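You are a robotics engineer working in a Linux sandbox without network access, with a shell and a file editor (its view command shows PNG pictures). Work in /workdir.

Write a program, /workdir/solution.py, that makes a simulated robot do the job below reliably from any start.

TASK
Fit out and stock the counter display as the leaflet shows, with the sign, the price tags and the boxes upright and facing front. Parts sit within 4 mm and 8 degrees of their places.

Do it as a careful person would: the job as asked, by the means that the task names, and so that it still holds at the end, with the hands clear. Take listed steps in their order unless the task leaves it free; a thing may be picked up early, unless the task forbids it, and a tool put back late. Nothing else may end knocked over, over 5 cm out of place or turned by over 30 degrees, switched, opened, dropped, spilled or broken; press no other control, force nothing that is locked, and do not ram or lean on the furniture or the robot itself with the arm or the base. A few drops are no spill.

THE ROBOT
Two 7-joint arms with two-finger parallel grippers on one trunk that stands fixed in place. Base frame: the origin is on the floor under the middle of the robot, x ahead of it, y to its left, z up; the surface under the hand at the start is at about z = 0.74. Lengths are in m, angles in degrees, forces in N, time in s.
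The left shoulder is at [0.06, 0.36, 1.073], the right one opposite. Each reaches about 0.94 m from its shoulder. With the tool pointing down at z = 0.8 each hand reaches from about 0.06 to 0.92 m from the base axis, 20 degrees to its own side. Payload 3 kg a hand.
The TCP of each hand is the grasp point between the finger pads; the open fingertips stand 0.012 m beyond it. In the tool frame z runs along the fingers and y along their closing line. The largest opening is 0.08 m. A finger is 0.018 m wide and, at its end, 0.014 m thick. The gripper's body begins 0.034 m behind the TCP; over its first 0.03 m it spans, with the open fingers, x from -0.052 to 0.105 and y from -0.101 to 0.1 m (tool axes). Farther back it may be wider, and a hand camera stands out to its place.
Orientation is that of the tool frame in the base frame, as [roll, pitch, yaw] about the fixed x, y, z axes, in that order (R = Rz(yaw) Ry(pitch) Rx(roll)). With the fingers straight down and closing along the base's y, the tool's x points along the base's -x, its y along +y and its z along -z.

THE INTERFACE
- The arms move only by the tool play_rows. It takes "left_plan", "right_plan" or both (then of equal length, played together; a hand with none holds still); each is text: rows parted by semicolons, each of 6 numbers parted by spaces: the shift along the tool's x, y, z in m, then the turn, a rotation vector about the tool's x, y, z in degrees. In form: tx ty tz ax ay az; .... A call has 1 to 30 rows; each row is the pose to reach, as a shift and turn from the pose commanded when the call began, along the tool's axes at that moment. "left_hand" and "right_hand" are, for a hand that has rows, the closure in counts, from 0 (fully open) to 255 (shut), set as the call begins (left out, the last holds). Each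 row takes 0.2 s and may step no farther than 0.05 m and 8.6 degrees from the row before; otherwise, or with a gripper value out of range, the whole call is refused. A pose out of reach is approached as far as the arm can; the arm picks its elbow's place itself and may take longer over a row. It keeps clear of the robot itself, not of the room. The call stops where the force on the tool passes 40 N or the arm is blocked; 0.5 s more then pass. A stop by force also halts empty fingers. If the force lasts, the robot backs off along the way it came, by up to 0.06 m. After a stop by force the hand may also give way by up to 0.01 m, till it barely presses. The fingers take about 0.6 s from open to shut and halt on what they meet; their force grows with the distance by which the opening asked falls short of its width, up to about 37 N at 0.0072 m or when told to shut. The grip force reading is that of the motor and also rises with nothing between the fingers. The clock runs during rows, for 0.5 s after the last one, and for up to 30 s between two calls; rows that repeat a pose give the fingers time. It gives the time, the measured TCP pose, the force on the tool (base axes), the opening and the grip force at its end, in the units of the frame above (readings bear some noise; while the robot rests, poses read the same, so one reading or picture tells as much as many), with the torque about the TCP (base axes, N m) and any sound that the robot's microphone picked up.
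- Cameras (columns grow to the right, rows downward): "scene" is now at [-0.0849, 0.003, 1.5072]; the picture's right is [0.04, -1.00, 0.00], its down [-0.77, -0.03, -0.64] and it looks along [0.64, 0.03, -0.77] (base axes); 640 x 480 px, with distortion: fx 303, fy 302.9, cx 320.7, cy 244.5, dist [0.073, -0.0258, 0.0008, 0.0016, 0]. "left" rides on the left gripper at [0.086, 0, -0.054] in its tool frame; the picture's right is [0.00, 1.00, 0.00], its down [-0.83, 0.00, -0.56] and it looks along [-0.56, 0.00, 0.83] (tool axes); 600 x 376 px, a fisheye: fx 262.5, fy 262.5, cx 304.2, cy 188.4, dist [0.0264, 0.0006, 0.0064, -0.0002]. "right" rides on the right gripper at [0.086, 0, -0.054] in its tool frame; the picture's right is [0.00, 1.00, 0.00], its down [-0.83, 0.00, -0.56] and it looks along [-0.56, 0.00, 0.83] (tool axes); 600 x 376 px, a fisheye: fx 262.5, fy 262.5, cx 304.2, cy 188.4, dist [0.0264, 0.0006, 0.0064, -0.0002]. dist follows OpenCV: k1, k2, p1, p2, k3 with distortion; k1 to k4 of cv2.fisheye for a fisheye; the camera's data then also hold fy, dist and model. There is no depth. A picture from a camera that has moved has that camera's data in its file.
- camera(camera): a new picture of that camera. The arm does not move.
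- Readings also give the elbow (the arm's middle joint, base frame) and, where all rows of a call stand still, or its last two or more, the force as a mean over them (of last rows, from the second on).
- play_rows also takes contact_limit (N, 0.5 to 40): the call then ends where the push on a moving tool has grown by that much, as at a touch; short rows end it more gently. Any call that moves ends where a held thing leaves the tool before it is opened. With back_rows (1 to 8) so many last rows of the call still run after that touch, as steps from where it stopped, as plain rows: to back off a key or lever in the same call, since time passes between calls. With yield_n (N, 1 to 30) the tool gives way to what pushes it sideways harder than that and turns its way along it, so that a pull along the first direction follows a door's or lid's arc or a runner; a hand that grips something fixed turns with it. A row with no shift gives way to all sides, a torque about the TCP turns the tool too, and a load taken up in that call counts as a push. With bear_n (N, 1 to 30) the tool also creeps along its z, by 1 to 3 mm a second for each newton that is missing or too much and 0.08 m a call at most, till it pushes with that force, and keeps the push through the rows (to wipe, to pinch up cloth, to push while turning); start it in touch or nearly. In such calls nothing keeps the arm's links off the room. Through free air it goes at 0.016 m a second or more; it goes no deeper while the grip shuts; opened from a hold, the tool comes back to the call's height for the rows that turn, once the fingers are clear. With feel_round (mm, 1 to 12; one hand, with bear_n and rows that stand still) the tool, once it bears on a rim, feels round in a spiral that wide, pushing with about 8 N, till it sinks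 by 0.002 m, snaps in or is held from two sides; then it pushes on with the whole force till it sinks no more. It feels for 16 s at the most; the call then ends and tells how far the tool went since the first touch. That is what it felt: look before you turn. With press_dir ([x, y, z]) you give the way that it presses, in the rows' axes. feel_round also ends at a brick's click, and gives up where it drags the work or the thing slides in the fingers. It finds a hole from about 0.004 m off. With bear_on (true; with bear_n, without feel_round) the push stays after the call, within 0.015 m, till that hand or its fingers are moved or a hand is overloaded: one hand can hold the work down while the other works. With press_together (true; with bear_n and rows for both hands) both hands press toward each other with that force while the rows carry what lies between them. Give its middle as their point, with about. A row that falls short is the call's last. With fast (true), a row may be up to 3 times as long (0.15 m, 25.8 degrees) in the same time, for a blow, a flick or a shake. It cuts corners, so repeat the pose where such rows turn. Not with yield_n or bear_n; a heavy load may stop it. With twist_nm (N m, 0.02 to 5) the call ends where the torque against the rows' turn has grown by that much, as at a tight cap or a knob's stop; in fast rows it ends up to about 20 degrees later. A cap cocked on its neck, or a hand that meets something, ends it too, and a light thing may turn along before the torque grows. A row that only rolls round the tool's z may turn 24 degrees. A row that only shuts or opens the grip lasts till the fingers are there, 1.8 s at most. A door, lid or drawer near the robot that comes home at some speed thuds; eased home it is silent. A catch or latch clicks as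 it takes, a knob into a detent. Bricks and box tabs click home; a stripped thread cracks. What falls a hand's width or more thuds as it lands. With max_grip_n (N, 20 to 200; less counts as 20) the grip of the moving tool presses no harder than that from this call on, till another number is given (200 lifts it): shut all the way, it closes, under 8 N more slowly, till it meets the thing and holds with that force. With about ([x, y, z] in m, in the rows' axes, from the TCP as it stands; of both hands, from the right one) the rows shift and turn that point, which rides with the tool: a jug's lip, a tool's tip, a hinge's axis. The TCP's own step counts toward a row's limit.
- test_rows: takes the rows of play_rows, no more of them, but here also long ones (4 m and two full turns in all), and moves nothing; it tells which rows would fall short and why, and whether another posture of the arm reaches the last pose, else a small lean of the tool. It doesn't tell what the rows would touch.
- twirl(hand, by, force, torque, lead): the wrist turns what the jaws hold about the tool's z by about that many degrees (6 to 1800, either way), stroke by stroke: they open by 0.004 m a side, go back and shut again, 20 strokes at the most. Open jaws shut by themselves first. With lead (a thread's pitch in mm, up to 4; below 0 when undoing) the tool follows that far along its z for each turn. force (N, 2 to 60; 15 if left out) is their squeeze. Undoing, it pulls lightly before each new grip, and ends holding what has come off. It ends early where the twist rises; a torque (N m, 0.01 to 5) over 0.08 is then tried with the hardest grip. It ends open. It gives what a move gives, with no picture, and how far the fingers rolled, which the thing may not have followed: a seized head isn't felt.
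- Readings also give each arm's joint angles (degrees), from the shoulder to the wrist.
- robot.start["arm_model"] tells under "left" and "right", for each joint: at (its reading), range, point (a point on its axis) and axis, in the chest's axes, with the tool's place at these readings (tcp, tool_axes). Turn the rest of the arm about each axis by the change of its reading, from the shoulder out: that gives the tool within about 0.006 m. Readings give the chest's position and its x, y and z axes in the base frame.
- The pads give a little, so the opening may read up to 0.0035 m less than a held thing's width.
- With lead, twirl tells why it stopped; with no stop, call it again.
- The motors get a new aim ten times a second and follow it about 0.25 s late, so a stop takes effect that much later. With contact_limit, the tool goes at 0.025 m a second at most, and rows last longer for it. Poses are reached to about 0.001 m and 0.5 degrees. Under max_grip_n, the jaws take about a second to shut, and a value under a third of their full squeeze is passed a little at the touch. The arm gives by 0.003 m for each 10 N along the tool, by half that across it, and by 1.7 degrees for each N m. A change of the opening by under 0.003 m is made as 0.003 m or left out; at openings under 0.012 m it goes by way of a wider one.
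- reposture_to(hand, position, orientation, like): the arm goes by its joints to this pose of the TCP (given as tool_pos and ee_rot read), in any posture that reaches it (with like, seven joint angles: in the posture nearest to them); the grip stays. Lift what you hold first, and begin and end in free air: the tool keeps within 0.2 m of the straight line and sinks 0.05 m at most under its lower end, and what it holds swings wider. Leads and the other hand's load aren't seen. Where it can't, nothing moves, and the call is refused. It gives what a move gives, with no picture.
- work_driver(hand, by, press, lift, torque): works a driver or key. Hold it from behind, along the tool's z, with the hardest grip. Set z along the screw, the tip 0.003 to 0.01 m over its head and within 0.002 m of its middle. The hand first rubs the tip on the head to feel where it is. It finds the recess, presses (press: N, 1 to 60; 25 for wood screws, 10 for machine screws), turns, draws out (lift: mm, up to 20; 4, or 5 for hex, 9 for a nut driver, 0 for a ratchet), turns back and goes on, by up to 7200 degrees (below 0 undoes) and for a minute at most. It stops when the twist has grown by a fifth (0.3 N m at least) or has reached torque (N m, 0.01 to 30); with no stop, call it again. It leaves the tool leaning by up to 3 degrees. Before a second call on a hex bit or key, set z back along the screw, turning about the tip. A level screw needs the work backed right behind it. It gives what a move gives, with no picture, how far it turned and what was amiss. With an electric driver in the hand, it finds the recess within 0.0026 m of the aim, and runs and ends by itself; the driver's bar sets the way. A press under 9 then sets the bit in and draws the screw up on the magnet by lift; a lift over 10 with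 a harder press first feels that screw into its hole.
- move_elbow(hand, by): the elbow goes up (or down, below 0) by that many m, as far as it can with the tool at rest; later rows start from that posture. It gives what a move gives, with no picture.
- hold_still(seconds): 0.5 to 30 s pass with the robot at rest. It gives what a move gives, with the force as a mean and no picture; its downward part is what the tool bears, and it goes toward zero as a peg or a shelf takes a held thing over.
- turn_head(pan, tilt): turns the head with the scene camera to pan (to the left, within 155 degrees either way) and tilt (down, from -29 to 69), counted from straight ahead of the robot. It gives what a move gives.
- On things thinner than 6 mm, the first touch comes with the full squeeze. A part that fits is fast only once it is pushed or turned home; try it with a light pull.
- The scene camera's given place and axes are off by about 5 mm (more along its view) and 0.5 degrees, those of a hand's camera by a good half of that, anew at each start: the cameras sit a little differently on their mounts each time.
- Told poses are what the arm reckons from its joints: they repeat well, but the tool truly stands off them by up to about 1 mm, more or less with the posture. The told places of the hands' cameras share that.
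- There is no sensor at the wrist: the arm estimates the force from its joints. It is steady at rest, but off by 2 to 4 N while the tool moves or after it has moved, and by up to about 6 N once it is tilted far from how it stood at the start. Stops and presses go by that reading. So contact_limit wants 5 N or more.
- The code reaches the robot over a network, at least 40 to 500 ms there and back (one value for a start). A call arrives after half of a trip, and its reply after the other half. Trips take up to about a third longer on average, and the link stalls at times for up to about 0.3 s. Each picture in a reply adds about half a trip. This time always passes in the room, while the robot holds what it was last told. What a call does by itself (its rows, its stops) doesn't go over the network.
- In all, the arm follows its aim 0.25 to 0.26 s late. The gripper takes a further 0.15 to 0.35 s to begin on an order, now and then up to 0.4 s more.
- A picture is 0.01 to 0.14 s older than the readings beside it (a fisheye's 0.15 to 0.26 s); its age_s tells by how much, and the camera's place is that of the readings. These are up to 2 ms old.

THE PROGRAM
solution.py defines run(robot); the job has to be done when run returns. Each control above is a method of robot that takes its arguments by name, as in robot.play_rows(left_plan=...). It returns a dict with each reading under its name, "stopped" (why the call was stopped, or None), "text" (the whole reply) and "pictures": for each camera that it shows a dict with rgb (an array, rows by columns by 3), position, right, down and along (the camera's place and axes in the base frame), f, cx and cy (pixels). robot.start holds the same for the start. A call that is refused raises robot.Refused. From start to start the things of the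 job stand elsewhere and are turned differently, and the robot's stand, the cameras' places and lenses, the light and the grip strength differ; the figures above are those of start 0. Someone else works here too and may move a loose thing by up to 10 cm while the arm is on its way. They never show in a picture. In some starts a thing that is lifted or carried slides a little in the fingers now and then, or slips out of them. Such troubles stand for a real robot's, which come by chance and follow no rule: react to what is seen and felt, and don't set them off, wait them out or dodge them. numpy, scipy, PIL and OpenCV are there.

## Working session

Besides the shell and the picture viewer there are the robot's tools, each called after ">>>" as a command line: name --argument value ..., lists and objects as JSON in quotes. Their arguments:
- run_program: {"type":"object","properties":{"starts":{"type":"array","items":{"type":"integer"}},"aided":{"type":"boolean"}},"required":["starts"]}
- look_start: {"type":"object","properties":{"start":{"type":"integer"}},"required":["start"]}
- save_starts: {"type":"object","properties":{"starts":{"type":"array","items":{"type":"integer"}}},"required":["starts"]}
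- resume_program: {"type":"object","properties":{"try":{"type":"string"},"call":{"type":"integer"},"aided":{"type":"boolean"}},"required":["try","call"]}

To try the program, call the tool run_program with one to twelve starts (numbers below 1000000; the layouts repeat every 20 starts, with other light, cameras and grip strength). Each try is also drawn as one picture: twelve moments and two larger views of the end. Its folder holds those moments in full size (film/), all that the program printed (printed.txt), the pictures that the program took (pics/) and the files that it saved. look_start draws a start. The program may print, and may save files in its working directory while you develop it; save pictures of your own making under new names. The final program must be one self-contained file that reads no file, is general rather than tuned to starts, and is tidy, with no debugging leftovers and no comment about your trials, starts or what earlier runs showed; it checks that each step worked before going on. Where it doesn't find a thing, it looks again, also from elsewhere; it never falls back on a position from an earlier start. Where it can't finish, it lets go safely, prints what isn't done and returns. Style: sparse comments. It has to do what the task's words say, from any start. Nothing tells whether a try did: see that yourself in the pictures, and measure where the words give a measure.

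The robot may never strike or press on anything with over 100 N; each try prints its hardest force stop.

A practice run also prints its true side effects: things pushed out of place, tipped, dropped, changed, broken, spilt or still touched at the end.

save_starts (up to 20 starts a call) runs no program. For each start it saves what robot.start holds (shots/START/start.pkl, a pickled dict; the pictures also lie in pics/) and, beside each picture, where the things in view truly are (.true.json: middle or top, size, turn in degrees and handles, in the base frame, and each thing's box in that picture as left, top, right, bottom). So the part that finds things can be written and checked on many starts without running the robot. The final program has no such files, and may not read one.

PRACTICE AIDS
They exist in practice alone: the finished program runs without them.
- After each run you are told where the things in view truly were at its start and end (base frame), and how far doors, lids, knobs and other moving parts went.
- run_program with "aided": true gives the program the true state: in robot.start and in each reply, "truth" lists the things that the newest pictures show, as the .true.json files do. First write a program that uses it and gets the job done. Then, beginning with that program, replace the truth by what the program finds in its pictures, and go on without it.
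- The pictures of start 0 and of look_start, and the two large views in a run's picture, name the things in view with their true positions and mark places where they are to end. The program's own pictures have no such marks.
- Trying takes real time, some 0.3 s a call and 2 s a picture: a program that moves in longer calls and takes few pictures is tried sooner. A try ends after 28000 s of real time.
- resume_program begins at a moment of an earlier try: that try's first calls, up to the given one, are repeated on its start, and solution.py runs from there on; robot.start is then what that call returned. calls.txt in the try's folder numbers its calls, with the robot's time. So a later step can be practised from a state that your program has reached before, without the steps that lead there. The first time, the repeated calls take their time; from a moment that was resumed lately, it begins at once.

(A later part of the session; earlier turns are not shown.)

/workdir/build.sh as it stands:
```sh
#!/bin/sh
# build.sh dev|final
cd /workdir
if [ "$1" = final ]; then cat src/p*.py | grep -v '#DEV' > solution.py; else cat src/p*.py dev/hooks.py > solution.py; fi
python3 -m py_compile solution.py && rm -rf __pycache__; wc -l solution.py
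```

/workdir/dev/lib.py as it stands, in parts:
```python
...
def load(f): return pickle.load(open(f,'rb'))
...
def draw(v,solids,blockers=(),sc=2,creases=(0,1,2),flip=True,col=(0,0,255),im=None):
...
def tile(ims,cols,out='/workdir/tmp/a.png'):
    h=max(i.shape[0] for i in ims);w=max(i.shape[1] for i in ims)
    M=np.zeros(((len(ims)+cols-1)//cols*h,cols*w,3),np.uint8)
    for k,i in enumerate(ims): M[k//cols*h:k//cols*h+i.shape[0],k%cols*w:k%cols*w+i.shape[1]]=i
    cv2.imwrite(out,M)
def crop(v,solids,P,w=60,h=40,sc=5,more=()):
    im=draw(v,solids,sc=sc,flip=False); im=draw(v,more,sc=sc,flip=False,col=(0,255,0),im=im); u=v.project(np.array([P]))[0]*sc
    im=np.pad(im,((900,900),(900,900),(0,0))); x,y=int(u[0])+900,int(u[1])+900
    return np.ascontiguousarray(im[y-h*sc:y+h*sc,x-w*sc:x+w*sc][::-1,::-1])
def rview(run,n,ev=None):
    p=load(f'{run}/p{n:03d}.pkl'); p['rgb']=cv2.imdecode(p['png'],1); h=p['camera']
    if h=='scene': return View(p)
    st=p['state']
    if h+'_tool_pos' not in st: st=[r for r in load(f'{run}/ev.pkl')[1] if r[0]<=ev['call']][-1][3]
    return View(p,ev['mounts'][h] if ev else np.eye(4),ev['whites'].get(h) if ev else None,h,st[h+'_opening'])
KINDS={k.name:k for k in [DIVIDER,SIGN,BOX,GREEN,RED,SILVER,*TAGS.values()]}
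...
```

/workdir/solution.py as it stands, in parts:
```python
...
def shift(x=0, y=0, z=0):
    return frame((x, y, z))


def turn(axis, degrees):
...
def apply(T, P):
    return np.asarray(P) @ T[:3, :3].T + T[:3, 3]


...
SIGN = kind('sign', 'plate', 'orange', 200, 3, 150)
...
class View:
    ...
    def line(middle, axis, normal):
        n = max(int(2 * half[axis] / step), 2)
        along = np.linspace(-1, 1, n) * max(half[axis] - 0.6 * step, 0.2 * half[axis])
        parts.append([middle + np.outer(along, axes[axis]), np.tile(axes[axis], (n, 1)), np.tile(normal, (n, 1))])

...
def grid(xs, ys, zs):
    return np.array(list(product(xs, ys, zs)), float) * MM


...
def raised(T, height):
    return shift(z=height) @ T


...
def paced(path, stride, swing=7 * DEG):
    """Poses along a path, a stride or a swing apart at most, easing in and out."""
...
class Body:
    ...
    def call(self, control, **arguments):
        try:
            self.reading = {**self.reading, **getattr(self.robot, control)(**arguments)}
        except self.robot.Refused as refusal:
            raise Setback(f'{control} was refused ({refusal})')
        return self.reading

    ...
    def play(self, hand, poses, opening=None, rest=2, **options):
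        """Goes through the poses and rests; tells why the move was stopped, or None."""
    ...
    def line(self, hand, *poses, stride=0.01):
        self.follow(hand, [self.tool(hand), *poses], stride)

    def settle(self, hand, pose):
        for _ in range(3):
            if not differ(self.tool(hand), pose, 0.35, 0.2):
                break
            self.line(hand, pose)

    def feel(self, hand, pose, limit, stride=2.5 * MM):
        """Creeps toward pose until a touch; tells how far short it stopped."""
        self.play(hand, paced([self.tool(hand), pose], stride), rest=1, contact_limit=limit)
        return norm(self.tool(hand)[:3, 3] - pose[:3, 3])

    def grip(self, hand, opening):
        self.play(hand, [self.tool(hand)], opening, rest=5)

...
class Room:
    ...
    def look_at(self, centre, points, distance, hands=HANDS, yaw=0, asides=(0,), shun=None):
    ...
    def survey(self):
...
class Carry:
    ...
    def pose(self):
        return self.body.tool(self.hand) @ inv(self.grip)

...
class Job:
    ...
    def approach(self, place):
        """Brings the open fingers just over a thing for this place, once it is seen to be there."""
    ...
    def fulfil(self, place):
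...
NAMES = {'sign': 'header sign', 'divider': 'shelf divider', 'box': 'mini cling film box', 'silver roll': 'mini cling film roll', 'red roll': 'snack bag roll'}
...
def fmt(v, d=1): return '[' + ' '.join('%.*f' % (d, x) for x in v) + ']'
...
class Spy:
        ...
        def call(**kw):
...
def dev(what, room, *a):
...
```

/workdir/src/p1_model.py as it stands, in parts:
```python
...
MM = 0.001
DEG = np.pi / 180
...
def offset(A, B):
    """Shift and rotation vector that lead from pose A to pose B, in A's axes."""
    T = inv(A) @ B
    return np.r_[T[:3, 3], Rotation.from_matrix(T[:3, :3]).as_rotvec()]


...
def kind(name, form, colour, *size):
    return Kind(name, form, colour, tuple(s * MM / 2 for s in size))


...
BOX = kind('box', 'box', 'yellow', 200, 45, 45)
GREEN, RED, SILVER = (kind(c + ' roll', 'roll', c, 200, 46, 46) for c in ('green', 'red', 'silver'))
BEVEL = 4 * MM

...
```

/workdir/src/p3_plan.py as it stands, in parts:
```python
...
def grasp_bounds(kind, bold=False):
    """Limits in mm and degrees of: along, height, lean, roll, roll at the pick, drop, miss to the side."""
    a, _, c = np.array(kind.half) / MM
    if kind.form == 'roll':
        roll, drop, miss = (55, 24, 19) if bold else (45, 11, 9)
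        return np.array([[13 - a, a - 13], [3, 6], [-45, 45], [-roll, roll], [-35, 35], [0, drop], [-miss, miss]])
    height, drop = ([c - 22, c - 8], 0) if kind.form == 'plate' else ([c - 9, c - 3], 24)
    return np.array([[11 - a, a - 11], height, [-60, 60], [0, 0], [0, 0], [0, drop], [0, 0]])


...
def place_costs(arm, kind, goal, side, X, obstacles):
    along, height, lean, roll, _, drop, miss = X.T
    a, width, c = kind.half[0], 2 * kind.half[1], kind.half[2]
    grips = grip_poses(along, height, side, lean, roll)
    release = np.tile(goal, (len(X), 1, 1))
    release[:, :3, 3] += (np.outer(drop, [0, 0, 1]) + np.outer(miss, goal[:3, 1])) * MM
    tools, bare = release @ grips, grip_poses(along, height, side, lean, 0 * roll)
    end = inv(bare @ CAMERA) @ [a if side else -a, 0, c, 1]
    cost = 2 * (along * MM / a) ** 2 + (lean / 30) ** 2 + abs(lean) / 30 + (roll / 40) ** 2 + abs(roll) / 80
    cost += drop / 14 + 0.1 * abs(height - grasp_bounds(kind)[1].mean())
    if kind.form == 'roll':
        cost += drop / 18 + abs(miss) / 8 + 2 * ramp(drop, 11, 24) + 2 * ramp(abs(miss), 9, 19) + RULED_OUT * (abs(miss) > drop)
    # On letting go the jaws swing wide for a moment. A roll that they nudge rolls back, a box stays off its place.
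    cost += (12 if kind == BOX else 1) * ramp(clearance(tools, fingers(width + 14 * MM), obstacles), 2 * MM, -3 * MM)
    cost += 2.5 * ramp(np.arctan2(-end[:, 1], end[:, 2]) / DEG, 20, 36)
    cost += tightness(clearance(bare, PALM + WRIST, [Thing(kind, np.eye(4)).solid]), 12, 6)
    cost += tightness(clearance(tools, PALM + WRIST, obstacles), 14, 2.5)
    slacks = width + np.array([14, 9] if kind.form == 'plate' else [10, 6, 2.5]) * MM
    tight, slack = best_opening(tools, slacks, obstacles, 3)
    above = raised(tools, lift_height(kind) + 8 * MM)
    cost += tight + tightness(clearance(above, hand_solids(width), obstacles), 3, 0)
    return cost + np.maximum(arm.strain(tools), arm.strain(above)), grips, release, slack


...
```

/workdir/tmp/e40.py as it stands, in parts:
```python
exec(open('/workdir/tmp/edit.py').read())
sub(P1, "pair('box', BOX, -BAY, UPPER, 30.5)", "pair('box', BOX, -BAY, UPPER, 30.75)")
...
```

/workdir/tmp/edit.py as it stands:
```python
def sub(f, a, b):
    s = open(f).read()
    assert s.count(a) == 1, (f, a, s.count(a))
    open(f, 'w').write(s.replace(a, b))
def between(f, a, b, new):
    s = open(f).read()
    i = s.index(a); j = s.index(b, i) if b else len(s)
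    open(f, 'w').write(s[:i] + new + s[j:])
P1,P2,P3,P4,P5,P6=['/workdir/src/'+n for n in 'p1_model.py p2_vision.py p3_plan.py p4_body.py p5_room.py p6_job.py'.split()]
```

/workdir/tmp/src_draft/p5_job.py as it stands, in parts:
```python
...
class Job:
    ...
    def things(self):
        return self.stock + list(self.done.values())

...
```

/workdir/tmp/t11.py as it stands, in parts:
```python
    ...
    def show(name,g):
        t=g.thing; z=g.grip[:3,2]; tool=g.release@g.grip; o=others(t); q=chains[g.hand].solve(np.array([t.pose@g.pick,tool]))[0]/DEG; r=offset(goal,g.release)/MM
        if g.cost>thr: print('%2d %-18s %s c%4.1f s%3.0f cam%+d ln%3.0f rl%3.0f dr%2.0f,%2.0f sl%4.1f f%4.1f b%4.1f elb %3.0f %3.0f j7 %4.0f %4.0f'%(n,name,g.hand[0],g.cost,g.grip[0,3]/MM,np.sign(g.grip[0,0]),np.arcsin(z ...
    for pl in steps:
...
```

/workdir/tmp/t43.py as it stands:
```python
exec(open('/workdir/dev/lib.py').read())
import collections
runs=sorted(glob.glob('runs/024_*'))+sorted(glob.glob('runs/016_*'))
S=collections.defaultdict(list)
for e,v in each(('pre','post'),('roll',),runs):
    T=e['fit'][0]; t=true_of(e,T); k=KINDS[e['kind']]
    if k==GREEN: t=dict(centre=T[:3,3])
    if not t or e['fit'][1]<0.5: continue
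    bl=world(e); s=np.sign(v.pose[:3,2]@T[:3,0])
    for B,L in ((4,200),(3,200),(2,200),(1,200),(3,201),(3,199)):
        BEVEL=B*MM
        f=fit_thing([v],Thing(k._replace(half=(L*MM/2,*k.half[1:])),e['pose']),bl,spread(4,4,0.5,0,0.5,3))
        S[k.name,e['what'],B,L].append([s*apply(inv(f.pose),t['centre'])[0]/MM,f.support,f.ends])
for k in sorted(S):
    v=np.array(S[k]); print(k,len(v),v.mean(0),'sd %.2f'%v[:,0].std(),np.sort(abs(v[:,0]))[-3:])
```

```bash
cd /workdir && sed -i 's/for B,L in .*/for B,L in ((4,199),(4,198),(3,198),(4,197),(3,197)):/' tmp/t43.py && timeout 560 python3 tmp/t43.py
```

```text
('green roll', 'post', 3, 197) 71 [0.99 0.68 0.82] sd 0.37 [1.23 1.27 1.29]
('green roll', 'post', 3, 198) 71 [0.61 0.72 0.93] sd 0.27 [0.8  0.81 1.21]
('green roll', 'post', 4, 197) 71 [1.06 0.66 0.7 ] sd 0.64 [1.44 1.48 3.81]
('green roll', 'post', 4, 198) 71 [0.61 0.69 0.88] sd 0.43 [0.84 1.23 2.32]
('green roll', 'post', 4, 199) 71 [0.27 0.72 0.95] sd 0.24 [0.4  0.44 1.57]
('green roll', 'pre', 3, 197) 69 [1.07 0.92 0.97] sd 0.04 [1.16 1.17 1.2 ]
('green roll', 'pre', 3, 198) 69 [0.7  0.94 0.99] sd 0.03 [0.74 0.77 0.78]
('green roll', 'pre', 4, 197) 69 [1.1  0.89 0.89] sd 0.05 [1.22 1.24 1.27]
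('green roll', 'pre', 4, 198) 69 [0.7  0.93 0.99] sd 0.03 [0.76 0.76 0.78]
('green roll', 'pre', 4, 199) 69 [0.35 0.95 0.99] sd 0.02 [0.37 0.38 0.42]
('red roll', 'post', 3, 197) 23 [0.39 0.74 0.71] sd 1.00 [1.69 1.93 2.3 ]
('red roll', 'post', 3, 198) 23 [0.03 0.78 0.87] sd 1.28 [1.66 1.68 3.94]
('red roll', 'post', 4, 197) 23 [0.52 0.71 0.64] sd 1.04 [1.78 2.21 2.65]
('red roll', 'post', 4, 198) 23 [0.19 0.75 0.77] sd 1.30 [1.69 2.03 4.01]
('red roll', 'post', 4, 199) 23 [-0.29  0.79  0.9 ] sd 1.29 [1.87 1.95 3.56]
('red roll', 'pre', 3, 197) 23 [0.13 0.87 0.95] sd 0.72 [0.99 1.05 1.75]
('red roll', 'pre', 3, 198) 23 [-0.28  0.88  0.99] sd 0.71 [1.12 1.16 2.11]
('red roll', 'pre', 4, 197) 23 [0.25 0.84 0.8 ] sd 0.71 [1.07 1.14 1.73]
('red roll', 'pre', 4, 198) 23 [-0.23  0.88  0.99] sd 0.70 [1.01 1.05 2.14]
('red roll', 'pre', 4, 199) 23 [-0.62  0.88  0.99] sd 0.69 [1.38 1.45 2.49]
('silver roll', 'post', 3, 197) 68 [0.71 0.79 0.8 ] sd 0.65 [1.75 1.89 1.98]
('silver roll', 'post', 3, 198) 68 [0.28 0.8  0.88] sd 0.64 [1.31 1.32 1.59]
('silver roll', 'post', 4, 197) 68 [0.8  0.77 0.7 ] sd 0.66 [1.88 1.98 2.07]
('silver roll', 'post', 4, 198) 68 [0.32 0.79 0.85] sd 0.65 [1.35 1.45 1.62]
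('silver roll', 'post', 4, 199) 68 [-0.09  0.8   0.89] sd 0.63 [1.61 1.62 1.73]
('silver roll', 'pre', 3, 197) 73 [0.18 0.94 0.86] sd 0.96 [1.58 1.92 5.89]
('silver roll', 'pre', 3, 198) 73 [-0.26  0.96  0.95] sd 0.92 [1.79 1.86 5.86]
('silver roll', 'pre', 4, 197) 73 [0.27 0.91 0.7 ] sd 0.96 [1.58 2.03 5.96]
('silver roll', 'pre', 4, 198) 73 [-0.22  0.96  0.91] sd 0.93 [1.64 1.78 6.01]
('silver roll', 'pre', 4, 199) 73 [-0.64  0.96  0.95] sd 0.92 [2.1  2.22 6.31]
```

```bash
cd /workdir && cat > tmp/e41.py <<'EOF'
exec(open('/workdir/tmp/edit.py').read())
sub(P1, "kind(c + ' roll', 'roll', c, 200, 46, 46)", "kind(c + ' roll', 'roll', c, 198.5, 46, 46)")
sub(P1, "BEVEL = 4 * MM", "BEVEL = 3.5 * MM")
EOF
python3 tmp/e41.py; cat > tmp/t44.py <<'EOF'
exec(open('/workdir/dev/lib.py').read())
run='runs/024_start83'; E,R=load(run+'/ev.pkl'); e=[x for x in E if x['pic']==48][0]
ims=[]
for n in (48,51,52,104):
    v=rview(run,n,e); ims.append(draw(v,[],sc=1))
tile(ims,2)
print([t for t in E[-1]['truth'] if 'white' in t['name']])
EOF
python3 tmp/t44.py
```

```text
[{'name': 'white price tag', 'centre': [0.402, 0.042, 0.768], 'size': [0.072, 0.003, 0.058], 'yaw': -94.0, 'tilt': 54, 'foot_top_z': [0.75, 0.786]}]
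```

View /workdir/tmp/a.png

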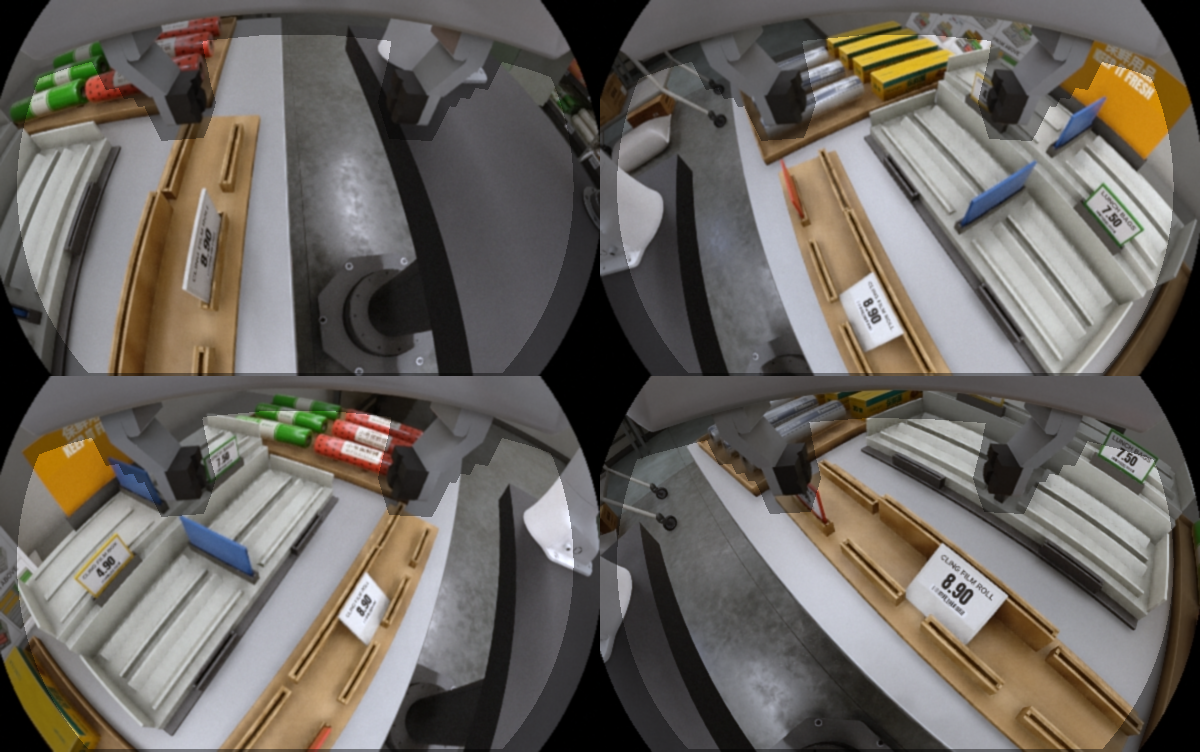

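```bash
cd /workdir && cat > dev/drops.py <<'EOF'

# ---- experiment: let plates fall, look at them
def _work(self):
    room, body = self.room, self.body
    room.survey(); rng = np.random.default_rng(int(room.display[0, 3] * 1e5))
    for place in self.steps[:7]:
        if place.kind == SIGN:
            self.fulfil(place); continue
        try:
            grasp, goal = self.approach(place); hand, thing = grasp.hand, grasp.thing
            tool = thing.pose @ grasp.pick; body.feel(hand, tool, 7, 4 * MM); body.settle(hand, tool); body.grip(hand, 0)
            h = rng.uniform(18, 45) * MM
            body.line(hand, raised(tool, h)); T = raised(tool, h) @ shift(rng.uniform(-6, 6) * MM, rng.choice([-1, 1]) * rng.uniform(2, 6) * MM) @ turn('x', rng.uniform(-4, 4)); body.line(hand, T)
            body.play(hand, paced([T, raised(T, 0.06)], 0.012), 0.05); body.line(hand, raised(T, 0.07)); body.call('hold_still', seconds=1)
            room.things.remove(thing); c = thing.pose[:3, 3] - [0, 0, 0.02]
            for yaw in (0, 100, -100):
                v = room.look_at(c, c + grid((-60, 0, 60), (-60, 0, 60), [0]), 0.24, yaw=yaw); dev('fallen', room, thing)
            name = NAMES.get(thing.kind.name, thing.kind.name.replace(' tag', ' price tag'))
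            ts = sorted([t for t in STATE['truth'] if t['name'] == name], key=lambda t: norm(np.array(t['centre']) - c))
            print(place.name, 'h%.0f' % (h / MM), ts and (fmt(apply(inv(thing.pose), ts[0]['centre']) / MM, 0), ts[0]['yaw'], ts[0]['tilt'], ts[0].get('foot_top_z')))
        except Setback as e: print(place.name, e)
Job.work = _work
final = lambda spy: None
EOF
./build.sh dev && cat dev/drops.py >> solution.py
```

```text
1644 solution.py
```

>>> run_program --starts '[1,3,7,10,14,18]' --aided true

```text
start 1: the program ran to its end; ended at 586 s after 258 calls; force stops 0; side effects: rs ticket white on the floor; picture: runs/025_start1/film.png
truly, at the start (base frame, m): counter display middle [0.605, 0.03, 0.797], turned -95.0 degrees; white price tag middle [0.304, -0.023, 0.779], turned -92.0 degrees; red price tag middle [0.313, 0.196, 0.779], turned -92.0 degrees; yellow price tag middle [0.3, -0.133, 0.779], turned -92.0 degrees; green price tag middle [0.309, 0.087, 0.779], turned -92.0 degrees; shelf divider middle [0.371, 0.204, 0.784], turned -92.0 degrees; shelf divider middle [0.357, -0.146, 0.784], turned -92.0 degrees; header sign middle [0.364, 0.029, 0.825], turned -92.0 degrees; mini cling film roll middle [0.432, 0.364, 0.767], turned 2.0 degrees; mini cling film roll middle [0.432, 0.452, 0.767], turned -2.0 degrees; mini cling film roll middle [0.432, 0.54, 0.767], turned 1.0 degrees; mini cling film box middle [0.657, 0.343, 0.766], turned 1.0 degrees; mini cling film box middle [0.657, 0.418, 0.766], turned -1.0 degrees; mini cling film box middle [0.657, 0.493, 0.766], turned 0.0 degrees; mini cling film box middle [0.657, 0.568, 0.766], turned -2.0 degrees; snack bag roll middle [0.513, -0.305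, 0.767], turned -176.0 degrees
truly, at the end (base frame, m): counter display middle [0.605, 0.03, 0.797], turned -95.0 degrees; white price tag middle [0.301, 0.059, 0.001], turned -100.0 degrees; red price tag middle [0.312, 0.196, 0.787], turned -92.0 degrees; yellow price tag middle [0.33, -0.142, 0.766], turned -92.0 degrees; green price tag middle [0.338, 0.089, 0.768], turned -92.0 degrees; shelf divider middle [0.371, 0.202, 0.792], turned -92.0 degrees; shelf divider middle [0.358, -0.147, 0.792], turned -93.0 degrees; header sign middle [0.753, 0.018, 0.9], turned -95.0 degrees; mini cling film roll middle [0.432, 0.364, 0.767], turned 2.0 degrees; mini cling film roll middle [0.432, 0.452, 0.767], turned -2.0 degrees; mini cling film roll middle [0.432, 0.54, 0.767], turned 1.0 degrees; mini cling film box middle [0.657, 0.343, 0.766], turned 1.0 degrees; mini cling film box middle [0.657, 0.418, 0.766], turned -1.0 degrees; mini cling film box middle [0.657, 0.493, 0.766], turned 0.0 degrees; mini cling film box middle [0.657, 0.568, 0.766], turned -2.0 degrees; snack bag roll middle [0.513, -0.305, 0.767], turned -176.0 degrees
upper divider h28 ('[1 1 8]', -92.0, 9, [0.75, 0.834])
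lower divider h24 ('[-1 -0 8]', -92.0, 9, [0.75, 0.834])
yellow tag h29 ('[9 30 -13]', -92.0, 59, [0.75, 0.782])
green tag h22 ('[-3 30 -11]', -92.0, 54, [0.75, 0.786])
white tag h41 ('[-82 -6 -778]', -100.0, 90, [0.0, 0.003])
red tag h38 ('[0 -0 8]', -92.0, 13, [0.75, 0.823])
Not done: upper divider; lower divider; yellow tag; green tag; white tag; red tag; box, back; box, front; top box, back; top box, front; green roll, back; green roll, front; green roll, top; red roll, back; red roll, front; silver roll, back; silver roll, front; red roll, top; silver roll, top

start 3: the program ran to its end; ended at 783 s after 358 calls; force stops 0; side effects: none; picture: runs/025_start3/film.png
truly, at the start (base frame, m): counter display middle [0.675, 0.076, 0.797], turned -90.0 degrees; white price tag middle [0.371, 0.005, 0.779], turned -94.0 degrees; red price tag middle [0.385, 0.224, 0.779], turned -94.0 degrees; yellow price tag middle [0.364, -0.105, 0.779], turned -94.0 degrees; green price tag middle [0.378, 0.115, 0.779], turned -94.0 degrees; shelf divider middle [0.443, 0.231, 0.784], turned -94.0 degrees; shelf divider middle [0.421, -0.119, 0.784], turned -94.0 degrees; header sign middle [0.432, 0.056, 0.825], turned -94.0 degrees; mini cling film roll middle [0.47, 0.405, 0.767], turned 6.0 degrees; mini cling film roll middle [0.465, 0.492, 0.767], turned 2.0 degrees; mini cling film roll middle [0.459, 0.58, 0.767], turned 5.0 degrees; mini cling film box middle [0.696, 0.398, 0.766], turned 5.0 degrees; mini cling film box middle [0.691, 0.473, 0.766], turned 3.0 degrees; mini cling film box middle [0.687, 0.548, 0.766], turned 4.0 degrees; mini cling film box middle [0.682, 0.623, 0.766], turned 2.0 degrees; snack bag roll middle [0.529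, -0.272, 0.767], turned -178.0 degrees
truly, at the end (base frame, m): counter display middle [0.675, 0.076, 0.797], turned -90.0 degrees; white price tag middle [0.399, 0.02, 0.768], turned -94.0 degrees; red price tag middle [0.383, 0.226, 0.779], turned -94.0 degrees; yellow price tag middle [0.384, -0.101, 0.767], turned -94.0 degrees; green price tag middle [0.4, 0.119, 0.761], turned -94.0 degrees; shelf divider middle [0.415, 0.233, 0.781], turned -94.0 degrees; shelf divider middle [0.417, -0.12, 0.792], turned -94.0 degrees; header sign middle [0.821, 0.076, 0.9], turned -90.0 degrees; mini cling film roll middle [0.47, 0.405, 0.767], turned 6.0 degrees; mini cling film roll middle [0.465, 0.492, 0.767], turned 2.0 degrees; mini cling film roll middle [0.459, 0.58, 0.767], turned 5.0 degrees; mini cling film box middle [0.696, 0.398, 0.766], turned 5.0 degrees; mini cling film box middle [0.691, 0.473, 0.766], turned 3.0 degrees; mini cling film box middle [0.687, 0.548, 0.766], turned 4.0 degrees; mini cling film box middle [0.682, 0.623, 0.766], turned 2.0 degrees; snack bag roll middle [0.529, -0.272, 0.767], turned -178.0 degrees
upper divider h34 ('[1 -27 -3]', -94.0, 62, [0.763, 0.798])
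lower divider h40 ('[7 9 13]', -93.0, 15, [0.761, 0.833])
yellow tag h34 ('[-5 20 -12]', -94.0, 90, [0.766, 0.769])
green tag h18 ('[-4 23 -18]', -94.0, 110, [0.75, 0.773])
white tag h36 ('[-16 30 -11]', -94.0, 54, [0.75, 0.786])
red tag it was not found
Not done: upper divider; lower divider; yellow tag; green tag; white tag; red tag; box, back; box, front; top box, back; top box, front; green roll, back; green roll, front; green roll, top; red roll, back; red roll, front; silver roll, back; silver roll, front; red roll, top; silver roll, top

start 7: the program ran to its end; ended at 568 s after 259 calls; force stops 1, the hardest at 40 N; side effects: rs ticket yellow on the floor; picture: runs/025_start7/film.png
truly, at the start (base frame, m): counter display middle [0.741, 0.135, 0.797], turned 2.0 degrees; white price tag middle [0.305, 0.071, 0.779], turned -89.0 degrees; red price tag middle [0.302, 0.291, 0.779], turned -89.0 degrees; yellow price tag middle [0.306, -0.039, 0.779], turned -89.0 degrees; green price tag middle [0.303, 0.181, 0.779], turned -89.0 degrees; shelf divider middle [0.36, 0.301, 0.784], turned -89.0 degrees; shelf divider middle [0.364, -0.049, 0.784], turned -89.0 degrees; header sign middle [0.362, 0.126, 0.825], turned -89.0 degrees; mini cling film roll middle [0.401, 0.457, 0.767], turned 1.0 degrees; mini cling film roll middle [0.403, 0.544, 0.767], turned -3.0 degrees; mini cling film roll middle [0.405, 0.632, 0.767], turned 0.0 degrees; mini cling film box middle [0.625, 0.431, 0.766], turned 0.0 degrees; mini cling film box middle [0.627, 0.506, 0.766], turned -2.0 degrees; mini cling film box middle [0.629, 0.581, 0.766], turned -1.0 degrees; mini cling film box middle [0.631, 0.656, 0.766], turned -3.0 degrees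; snack bag roll middle [0.467, -0.212, 0.767], turned -177.0 degrees
truly, at the end (base frame, m): counter display middle [0.741, 0.135, 0.797], turned 2.0 degrees; white price tag middle [0.134, 0.175, 0.047], turned 83.0 degrees; red price tag middle [0.298, 0.291, 0.779], turned -89.0 degrees; yellow price tag middle [0.282, -0.048, 0.001], turned -105.0 degrees; green price tag middle [0.301, 0.18, 0.779], turned -89.0 degrees; shelf divider middle [0.33, 0.301, 0.78], turned -89.0 degrees; shelf divider middle [0.364, -0.049, 0.784], turned -89.0 degrees; header sign middle [0.736, 0.282, 0.9], turned 2.0 degrees; mini cling film roll middle [0.401, 0.457, 0.767], turned 1.0 degrees; mini cling film roll middle [0.403, 0.544, 0.767], turned -3.0 degrees; mini cling film roll middle [0.405, 0.632, 0.767], turned 0.0 degrees; mini cling film box middle [0.625, 0.431, 0.766], turned 0.0 degrees; mini cling film box middle [0.627, 0.506, 0.766], turned -2.0 degrees; mini cling film box middle [0.629, 0.581, 0.766], turned -1.0 degrees; mini cling film box middle [0.631, 0.656, 0.766], turned -3.0 degrees; snack bag roll middle [0.467, -0.212, 0.767], turned -177.0 degrees
upper divider h40 ('[-1 -26 -3]', -89.0, 62, [0.763, 0.798])
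lower divider h22 ('[0 -0 0]', -89.0, 0, [0.75, 0.818])
yellow tag h43 ('[10 -24 -778]', -105.0, 90, [0.0, 0.003])
green tag h35 ('[4 0 7]', -89.0, 11, [0.75, 0.821])
white tag h28 ('[-108 -169 -732]', 83.0, 90, [0.046, 0.049])
red tag stopped in row 2 (left hand): the force on the tool passed its limit at 40 N (the readings are from after the stop); the commanded pose is now the measured one
Not done: upper divider; lower divider; yellow tag; green tag; white tag; red tag; box, back; box, front; top box, back; top box, front; green roll, back; green roll, front; green roll, top; red roll, back; red roll, front; silver roll, back; silver roll, front; red roll, top; silver roll, top

start 10: the program ran to its end; ended at 636 s after 273 calls; force stops 0; side effects: none; picture: runs/025_start10/film.png
truly, at the start (base frame, m): counter display middle [0.613, 0.019, 0.797], turned -93.0 degrees; white price tag middle [0.327, -0.029, 0.779], turned -90.0 degrees; red price tag middle [0.329, 0.191, 0.779], turned -90.0 degrees; yellow price tag middle [0.327, -0.139, 0.779], turned -90.0 degrees; green price tag middle [0.328, 0.081, 0.779], turned -90.0 degrees; shelf divider middle [0.387, 0.201, 0.784], turned -90.0 degrees; shelf divider middle [0.385, -0.149, 0.784], turned -90.0 degrees; header sign middle [0.386, 0.026, 0.825], turned -90.0 degrees; mini cling film roll middle [0.4, 0.379, 0.767], turned 0.0 degrees; mini cling film roll middle [0.403, 0.467, 0.767], turned -4.0 degrees; mini cling film roll middle [0.407, 0.555, 0.767], turned -1.0 degrees; mini cling film box middle [0.624, 0.351, 0.766], turned -1.0 degrees; mini cling film box middle [0.627, 0.426, 0.766], turned -3.0 degrees; mini cling film box middle [0.63, 0.501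, 0.766], turned -2.0 degrees; mini cling film box middle [0.632, 0.576, 0.766], turned -4.0 degrees; snack bag roll middle [0.5, -0.33, 0.767], turned -177.0 degrees
truly, at the end (base frame, m): counter display middle [0.613, 0.019, 0.797], turned -93.0 degrees; white price tag middle [0.275, -0.03, 0.741], turned -92.0 degrees; red price tag middle [0.327, 0.183, 0.788], turned -91.0 degrees; yellow price tag middle [0.318, -0.138, 0.79], turned -90.0 degrees; green price tag middle [0.351, 0.084, 0.761], turned -90.0 degrees; shelf divider middle [0.366, 0.203, 0.763], turned -90.0 degrees; shelf divider middle [0.418, -0.137, 0.756], turned -90.0 degrees; header sign middle [0.76, 0.011, 0.9], turned -93.0 degrees; mini cling film roll middle [0.4, 0.379, 0.767], turned 0.0 degrees; mini cling film roll middle [0.403, 0.467, 0.767], turned -4.0 degrees; mini cling film roll middle [0.407, 0.555, 0.767], turned -1.0 degrees; mini cling film box middle [0.624, 0.351, 0.766], turned -1.0 degrees; mini cling film box middle [0.627, 0.426, 0.766], turned -3.0 degrees; mini cling film box middle [0.63, 0.501, 0.766], turned -2.0 degrees; mini cling film box middle [0.632, 0.576, 0.766], turned -4.0 degrees; snack bag roll middle [0.5, -0.33, 0.767], turned -177.0 degrees
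upper divider h41 ('[-12 31 -28]', -90.0, 115, [0.74, 0.772])
lower divider h35 ('[-3 -19 -20]', -90.0, 110, [0.75, 0.777])
yellow tag h20 ('[-2 -7 11]', -90.0, 16, [0.761, 0.818])
green tag h29 ('[-3 23 -18]', -90.0, 110, [0.75, 0.772])
white tag h42 ('[2 -52 -38]', -92.0, 90, [0.74, 0.743])
red tag h43 ('[7 0 9]', -91.0, 16, [0.75, 0.825])
Not done: upper divider; lower divider; yellow tag; green tag; white tag; red tag; box, back; box, front; top box, back; top box, front; green roll, back; green roll, front; green roll, top; red roll, back; red roll, front; silver roll, back; silver roll, front; red roll, top; silver roll, top

start 14: the program ran to its end; ended at 579 s after 268 calls; force stops 0; side effects: none; picture: runs/025_start14/film.png
truly, at the start (base frame, m): counter display middle [0.69, 0.01, 0.797], turned -91.0 degrees; white price tag middle [0.431, -0.029, 0.779], turned -90.0 degrees; red price tag middle [0.431, 0.191, 0.779], turned -90.0 degrees; yellow price tag middle [0.431, -0.139, 0.779], turned -90.0 degrees; green price tag middle [0.431, 0.081, 0.779], turned -90.0 degrees; shelf divider middle [0.489, 0.202, 0.784], turned -90.0 degrees; shelf divider middle [0.489, -0.148, 0.784], turned -90.0 degrees; header sign middle [0.489, 0.027, 0.825], turned -90.0 degrees; mini cling film roll middle [0.515, 0.365, 0.767], turned 1.0 degrees; mini cling film roll middle [0.517, 0.453, 0.767], turned -3.0 degrees; mini cling film roll middle [0.518, 0.541, 0.767], turned 0.0 degrees; mini cling film box middle [0.74, 0.341, 0.766], turned 0.0 degrees; mini cling film box middle [0.741, 0.416, 0.766], turned -2.0 degrees; mini cling film box middle [0.742, 0.491, 0.766], turned 0.0 degrees; mini cling film box middle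 [0.744, 0.566, 0.766], turned -2.0 degrees; snack bag roll middle [0.528, -0.3, 0.767], turned -179.0 degrees
truly, at the end (base frame, m): counter display middle [0.69, 0.01, 0.797], turned -91.0 degrees; white price tag middle [0.462, -0.025, 0.768], turned -90.0 degrees; red price tag middle [0.395, 0.18, 0.748], turned -90.0 degrees; yellow price tag middle [0.378, -0.142, 0.741], turned -91.0 degrees; green price tag middle [0.395, 0.082, 0.748], turned -88.0 degrees; shelf divider middle [0.522, 0.186, 0.767], turned -90.0 degrees; shelf divider middle [0.47, -0.147, 0.763], turned -90.0 degrees; header sign middle [0.839, 0.008, 0.9], turned -91.0 degrees; mini cling film roll middle [0.515, 0.365, 0.767], turned 1.0 degrees; mini cling film roll middle [0.517, 0.453, 0.767], turned -3.0 degrees; mini cling film roll middle [0.518, 0.541, 0.767], turned 0.0 degrees; mini cling film box middle [0.74, 0.341, 0.766], turned 0.0 degrees; mini cling film box middle [0.741, 0.416, 0.766], turned -2.0 degrees; mini cling film box middle [0.742, 0.491, 0.766], turned 0.0 degrees; mini cling film box middle [0.744, 0.566, 0.766], turned -2.0 degrees; snack bag roll middle [0.528, -0.3, 0.767], turned -179.0 degrees
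upper divider h29 ('[16 32 -17]', -90.0, 92, [0.764, 0.77])
lower divider h43 ('[0 -19 -21]', -90.0, 110, [0.75, 0.777])
yellow tag h22 ('[4 -54 -38]', -91.0, 90, [0.74, 0.743])
green tag h34 ('[-2 -37 -31]', -88.0, 102, [0.74, 0.756])
white tag h31 ('[-2 30 -11]', -90.0, 54, [0.75, 0.786])
red tag h27 ('[12 -37 -31]', -90.0, 103, [0.74, 0.756])
Not done: upper divider; lower divider; yellow tag; green tag; white tag; red tag; box, back; box, front; top box, back; top box, front; green roll, back; green roll, front; green roll, top; red roll, back; red roll, front; silver roll, back; silver roll, front; red roll, top; silver roll, top

start 18: the program ran to its end; ended at 580 s after 276 calls; force stops 0; side effects: none; picture: runs/025_start18/film.png
truly, at the start (base frame, m): counter display middle [0.591, 0.157, 0.797], turned -93.0 degrees; white price tag middle [0.323, 0.12, 0.779], turned -90.0 degrees; red price tag middle [0.323, 0.34, 0.779], turned -90.0 degrees; yellow price tag middle [0.323, 0.01, 0.779], turned -90.0 degrees; green price tag middle [0.323, 0.23, 0.779], turned -90.0 degrees; shelf divider middle [0.381, 0.35, 0.784], turned -90.0 degrees; shelf divider middle [0.381, 0.0, 0.784], turned -90.0 degrees; header sign middle [0.381, 0.175, 0.825], turned -90.0 degrees; mini cling film roll middle [0.425, 0.507, 0.767], turned 6.0 degrees; mini cling film roll middle [0.419, 0.595, 0.767], turned 2.0 degrees; mini cling film roll middle [0.412, 0.683, 0.767], turned 5.0 degrees; mini cling film box middle [0.651, 0.504, 0.766], turned 5.0 degrees; mini cling film box middle [0.646, 0.578, 0.766], turned 3.0 degrees; mini cling film box middle [0.64, 0.653, 0.766], turned 5.0 degrees; mini cling film box middle [0.634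, 0.728, 0.766], turned 3.0 degrees; snack bag roll middle [0.462, -0.16, 0.767], turned 178.0 degrees
truly, at the end (base frame, m): counter display middle [0.591, 0.157, 0.797], turned -93.0 degrees; white price tag middle [0.357, 0.108, 0.768], turned -89.0 degrees; red price tag middle [0.324, 0.341, 0.779], turned -89.0 degrees; yellow price tag middle [0.359, 0.008, 0.766], turned -89.0 degrees; green price tag middle [0.351, 0.23, 0.775], turned -89.0 degrees; shelf divider middle [0.35, 0.349, 0.775], turned -89.0 degrees; shelf divider middle [0.387, 0.001, 0.792], turned -89.0 degrees; header sign middle [0.736, 0.15, 0.9], turned -93.0 degrees; mini cling film roll middle [0.425, 0.507, 0.767], turned 6.0 degrees; mini cling film roll middle [0.419, 0.595, 0.767], turned 2.0 degrees; mini cling film roll middle [0.412, 0.683, 0.767], turned 5.0 degrees; mini cling film box middle [0.651, 0.504, 0.766], turned 5.0 degrees; mini cling film box middle [0.646, 0.578, 0.766], turned 3.0 degrees; mini cling film box middle [0.64, 0.653, 0.766], turned 5.0 degrees; mini cling film box middle [0.634, 0.728, 0.766], turned 3.0 degrees; snack bag roll middle [0.462, -0.16, 0.767], turned 178.0 degrees
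upper divider h29 ('[2 6 8]', -89.0, 9, [0.75, 0.834])
lower divider h37 ('[3 -32 -9]', -89.0, 47, [0.75, 0.8])
yellow tag h26 ('[2 30 -13]', -89.0, 59, [0.75, 0.782])
green tag h18 ('[2 26 -4]', -90.0, 72, [0.764, 0.785])
white tag h38 ('[14 31 -11]', -89.0, 54, [0.75, 0.786])
red tag it is not where it was seen
Not done: upper divider; lower divider; yellow tag; green tag; white tag; red tag; box, back; box, front; top box, back; top box, front; green roll, back; green roll, front; green roll, top; red roll, back; red roll, front; silver roll, back; silver roll, front; red roll, top; silver roll, top
```

```bash
cd /workdir && cat > tmp/t45.py <<'EOF'
exec(open('/workdir/dev/lib.py').read())
ims=[]
for run in ('runs/025_start14','runs/025_start10','runs/025_start3'):
    E,R=load(run+'/ev.pkl'); F=[e for e in E if e['what']=='fallen']
    for e in F[::3]:
        v=rview(run,e['pic'],e); ims.append(crop(v,[],e['pose'][:3,3]-[0,0,0.02],w=100,h=90,sc=1))
tile(ims,6)
EOF
python3 tmp/t45.py
```

```text
(no output)
```

View /workdir/tmp/a.png

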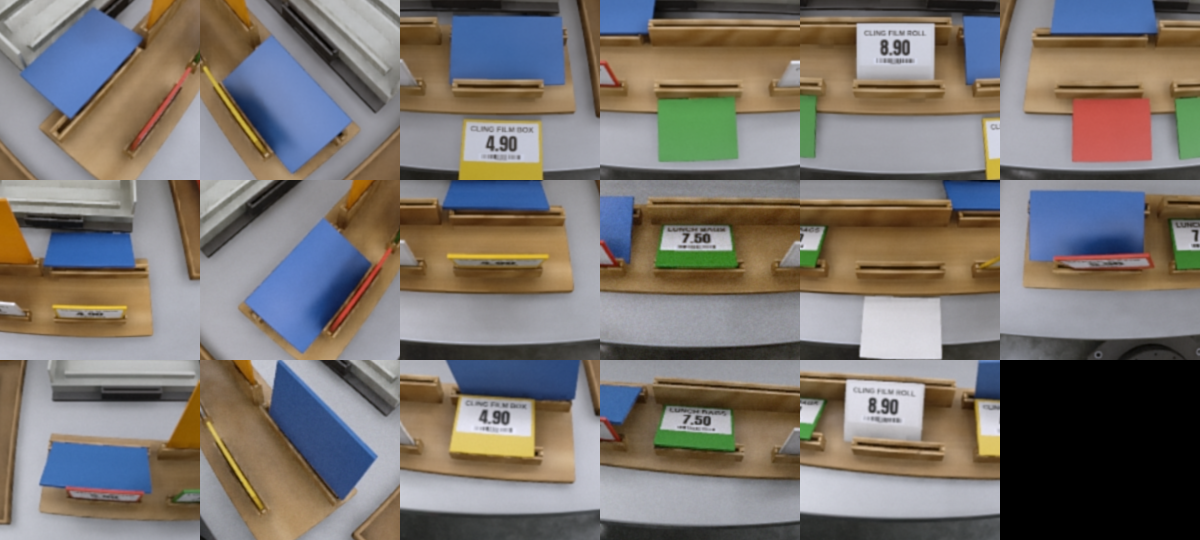

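```bash
cd /workdir && ls dev; for f in dev/resume*.py; do echo "## $f"; cat $f; done | head -70; grep -h -A3 -E '^(upper divider|lower divider|sign|[a-z]+ tag): ' runs/024_*/log.txt | head -0; python3 - <<'EOF'
exec(open('/workdir/dev/lib.py').read())
import collections
S=collections.defaultdict(list)
for run in sorted(glob.glob('runs/01[456]_*')+glob.glob('runs/024_*')):
    E,R=load(run+'/ev.pkl'); g=None; seen=set()
    for i,e in enumerate(E):
        if e['what']=='gripped' and KINDS[e['kind']].form=='plate':
            S[e['kind'].split()[-1]].append((KINDS[e['kind']].half[2]-e['grip'][2,3])/MM)
        if e['what']=='shown':
            d=offset(e['pose'],e['fit'][0])
            if abs(d[2])>2.5*MM and KINDS[e['kind']].form=='plate': print(run,e['kind'],(d/[MM,MM,MM,DEG,DEG,DEG])[[0,2,4]],'%.2f'%e['fit'][1])
for k,v in S.items(): print(k,len(v),np.percentile(v,[0,10,50,90,100]))
EOF
```

```text
anom.py
ba.py
base.py
cal4.pkl
drops.py
fit4.pkl
fitdisp.py
hooks.py
lib.py
mont.py
ortho.py
show.py
## dev/resume*.py
runs/014_start60 white tag [-1.95  5.53 -0.11] 0.57
runs/014_start62 white tag [1.57 3.59 0.1 ] 0.74
runs/015_start61 green tag [-2.47 -7.29  0.52] 0.91
runs/016_start71 green tag [ -2.49 -16.7   -1.04] 1.00
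runs/016_start75 yellow tag [  3.41 -13.72  -1.9 ] 1.00
runs/016_start75 green tag [  1.54 -17.27  -3.64] 1.00
runs/016_start78 yellow tag [  6.15 -15.64  -0.23] 1.00
runs/016_start80 yellow tag [ 0.81 -7.02 -1.08] 1.00
runs/024_start92 yellow tag [ 2.71 -9.13  0.46] 1.00
runs/024_start98 divider [  2.11 -18.29  -8.67] 0.97
divider 81 [ 7.77 14.32 14.9  15.47 16.1 ]
sign 41 [14.35 14.58 15.01 15.45 16.02]
tag 155 [ 9.79 14.4  14.99 15.45 16.12]cat: 'dev/resume*.py': No such file or directory
```

```bash
cd /workdir && cat > tmp/e42.py <<'EOF'
exec(open('/workdir/tmp/edit.py').read())
sub(P3, "([c - 22, c - 8], 0) if kind.form == 'plate' else ([c - 9, c - 3], 24)", "([c - 22, c - 8], 0) if kind.form == 'plate' else ([c - 20, c - 3], 22)")
sub(P3, "cost += drop / 14 + 0.1 * abs(height - grasp_bounds(kind)[1].mean())", "cost += drop / 14 + 0.1 * abs(height - (4.5 if kind.form == 'roll' else c / MM - 22))")
EOF
python3 tmp/e42.py; ./build.sh dev; sed -i "s/sl%4.1f f%4.1f/h%4.1f sl%4.1f f%4.1f/; s/r\[2\],r\[1\],g.slack/r[2],r[1],(t.kind.half[2]-g.grip[2,3])\/MM,g.slack/" tmp/t11.py; timeout 550 python3 tmp/t11.py 0 3 7 14 | grep -vE 'roll'
```

```text
1644 solution.py
 3 upper divider      l c 1.1 s  2 cam-1 ln  0 rl  0 dr 0, 0 h22.0 sl18.0 f18.2 b50.0 elb 154  74 j7  -75   22
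 3 lower divider      r c 0.9 s -1 cam-1 ln  0 rl  0 dr 0, 0 h22.0 sl18.0 f18.2 b29.6 elb 149  91 j7  -52   39
 3 sign               l c 3.8 s-63 cam-1 ln 11 rl  0 dr 0, 0 h17.7 sl17.0 f62.6 b100.0 elb 150  53 j7  -84  -80
 3 yellow tag         l c 1.1 s -0 cam-1 ln  0 rl  0 dr 0, 0 h22.0 sl17.0 f 7.8 b34.8 elb 125 107 j7  -37  -75
 3 green tag          r c 1.1 s  1 cam+1 ln -0 rl  0 dr 0, 0 h22.0 sl17.0 f 7.8 b34.8 elb 121  91 j7  -30  -62
 3 white tag          l c 0.9 s -0 cam-1 ln  0 rl  0 dr 0, 0 h22.0 sl17.0 f 8.2 b35.2 elb 141 136 j7  -45  -70
 3 red tag            r c 1.3 s  1 cam+1 ln -0 rl  0 dr 0, 0 h22.0 sl17.0 f 8.2 b35.2 elb  98 122 j7  -25  -55
 3 box, back          l c 3.3 s-40 cam-1 ln  0 rl  0 dr 0, 0 h12.7 sl55.0 f19.5 b14.2 elb 106  80 j7  -22  -80
 3 box, front         l c 5.0 s-35 cam-1 ln -1 rl  0 dr18, 0 h 3.1 sl55.0 f 3.0 b14.4 elb 113  98 j7   -7  -77
 3 top box, back      l c 1.7 s-32 cam-1 ln  1 rl  0 dr 0, 0 h20.0 sl55.0 f12.9 b14.2 elb 109  79 j7  -14  -80
 3 top box, front     l c 5.2 s-68 cam-1 ln  0 rl  0 dr21, 0 h 6.3 sl55.0 f 3.2 b49.2 elb 122  99 j7    2  -81
3 time 94
 7 upper divider      l c 4.1 s 18 cam+1 ln 18 rl  0 dr 0, 0 h15.6 sl18.0 f22.4 b63.0 elb 165  87 j7  -31  -62
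 7 lower divider      r c 2.2 s-18 cam-1 ln  5 rl  0 dr 0, 0 h20.3 sl18.0 f19.2 b50.3 elb 152  53 j7  -64  -65
 7 sign               l c 1.5 s-22 cam-1 ln  0 rl  0 dr 0, 0 h22.0 sl17.0 f47.6 b93.6 elb 162 101 j7  -54    9
 7 yellow tag         l c 0.9 s -1 cam-1 ln  0 rl  0 dr 0, 0 h22.0 sl17.0 f 7.8 b34.8 elb 142 114 j7  -31   24
 7 green tag          l c 5.2 s  8 cam+1 ln 17 rl  0 dr 0, 0 h14.6 sl17.0 f13.1 b38.5 elb 162  60 j7   36 -157
 7 white tag          l c 1.3 s  2 cam-1 ln  0 rl  0 dr 0, 0 h22.0 sl17.0 f 8.2 b35.2 elb 158  93 j7  -39   35
 7 red tag            l c 8.9 s 22 cam-1 ln-30 rl  0 dr 0, 0 h12.8 sl17.0 f 8.0 b 3.8 elb 166  57 j7  -15   23
 7 box, back          l c 3.1 s-41 cam-1 ln  0 rl  0 dr 0, 0 h12.8 sl55.0 f19.4 b14.3 elb 130 130 j7   -8   15
 7 box, front         l c 5.0 s-38 cam-1 ln  0 rl  0 dr21,-0 h 6.3 sl55.0 f 3.0 b19.2 elb 113 125 j7  -32   21
 7 top box, back      l c 3.3 s-32 cam-1 ln  0 rl  0 dr 0, 0 h12.7 sl55.0 f20.3 b13.9 elb 125 128 j7  -17   15
 7 top box, front     l c 4.5 s-27 cam-1 ln  0 rl  0 dr19,-0 h 4.4 sl55.0 f 3.0 b19.1 elb 118 122 j7  -23   21
 7   stage            r c 2.5 s-71 cam-1 ln -1 rl 11 dr 0, 0 h19.4 sl56.0 f 6.6 b14.7 elb 122 111 j7    7   16
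 7   stage            r c 2.6 s-51 cam-1 ln  2 rl 11 dr 3,-0 h19.4 sl56.0 f 4.2 b13.3 elb 118 109 j7   -4   17
7 time 258
14 upper divider      l c 1.1 s-13 cam-1 ln  0 rl  0 dr 0, 0 h22.0 sl18.0 f18.2 b60.1 elb 145  61 j7  -72   26
14 lower divider      r c 1.0 s  1 cam-1 ln  0 rl  0 dr 0, 0 h22.0 sl18.0 f18.2 b14.0 elb 141  98 j7  -64   35
14 sign               r c 7.8 s 89 cam+1 ln-34 rl  0 dr 0, 0 h19.3 sl17.0 f85.3 b72.7 elb 137  49 j7 -121  -89
14 yellow tag         l c 1.2 s -1 cam-1 ln  0 rl  0 dr 0, 0 h22.0 sl17.0 f 7.8 b34.8 elb 110  97 j7  -37  -71
14 green tag          r c 1.2 s  1 cam+1 ln -0 rl  0 dr 0, 0 h22.0 sl17.0 f 7.8 b34.8 elb 120  96 j7  -40  -67
14 white tag          l c 1.1 s -0 cam-1 ln  0 rl  0 dr 0, 0 h21.9 sl17.0 f 8.2 b15.6 elb 129 128 j7  -44  -66
14 red tag            r c 1.3 s  1 cam+1 ln  0 rl  0 dr 0, 0 h22.0 sl17.0 f 8.2 b35.4 elb  99 126 j7  -34  -61
14 box, back          l c 3.4 s-40 cam-1 ln  0 rl  0 dr 0, 0 h12.9 sl55.0 f19.3 b14.2 elb  95  66 j7  -20  -76
14 box, front         l c 5.2 s-33 cam-1 ln  0 rl  0 dr21, 0 h 5.9 sl55.0 f 3.1 b14.3 elb 103  88 j7   -7  -74
14 top box, back      l c 1.7 s-33 cam-1 ln -0 rl  0 dr 0, 0 h20.0 sl55.0 f13.0 b14.4 elb  99  65 j7  -11  -75
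14 top box, front     l c 5.8 s-84 cam-1 ln  0 rl  0 dr18, 0 h 3.0 sl55.0 f 3.0 b49.0 elb 116  91 j7    2  -78
14 time 108
```

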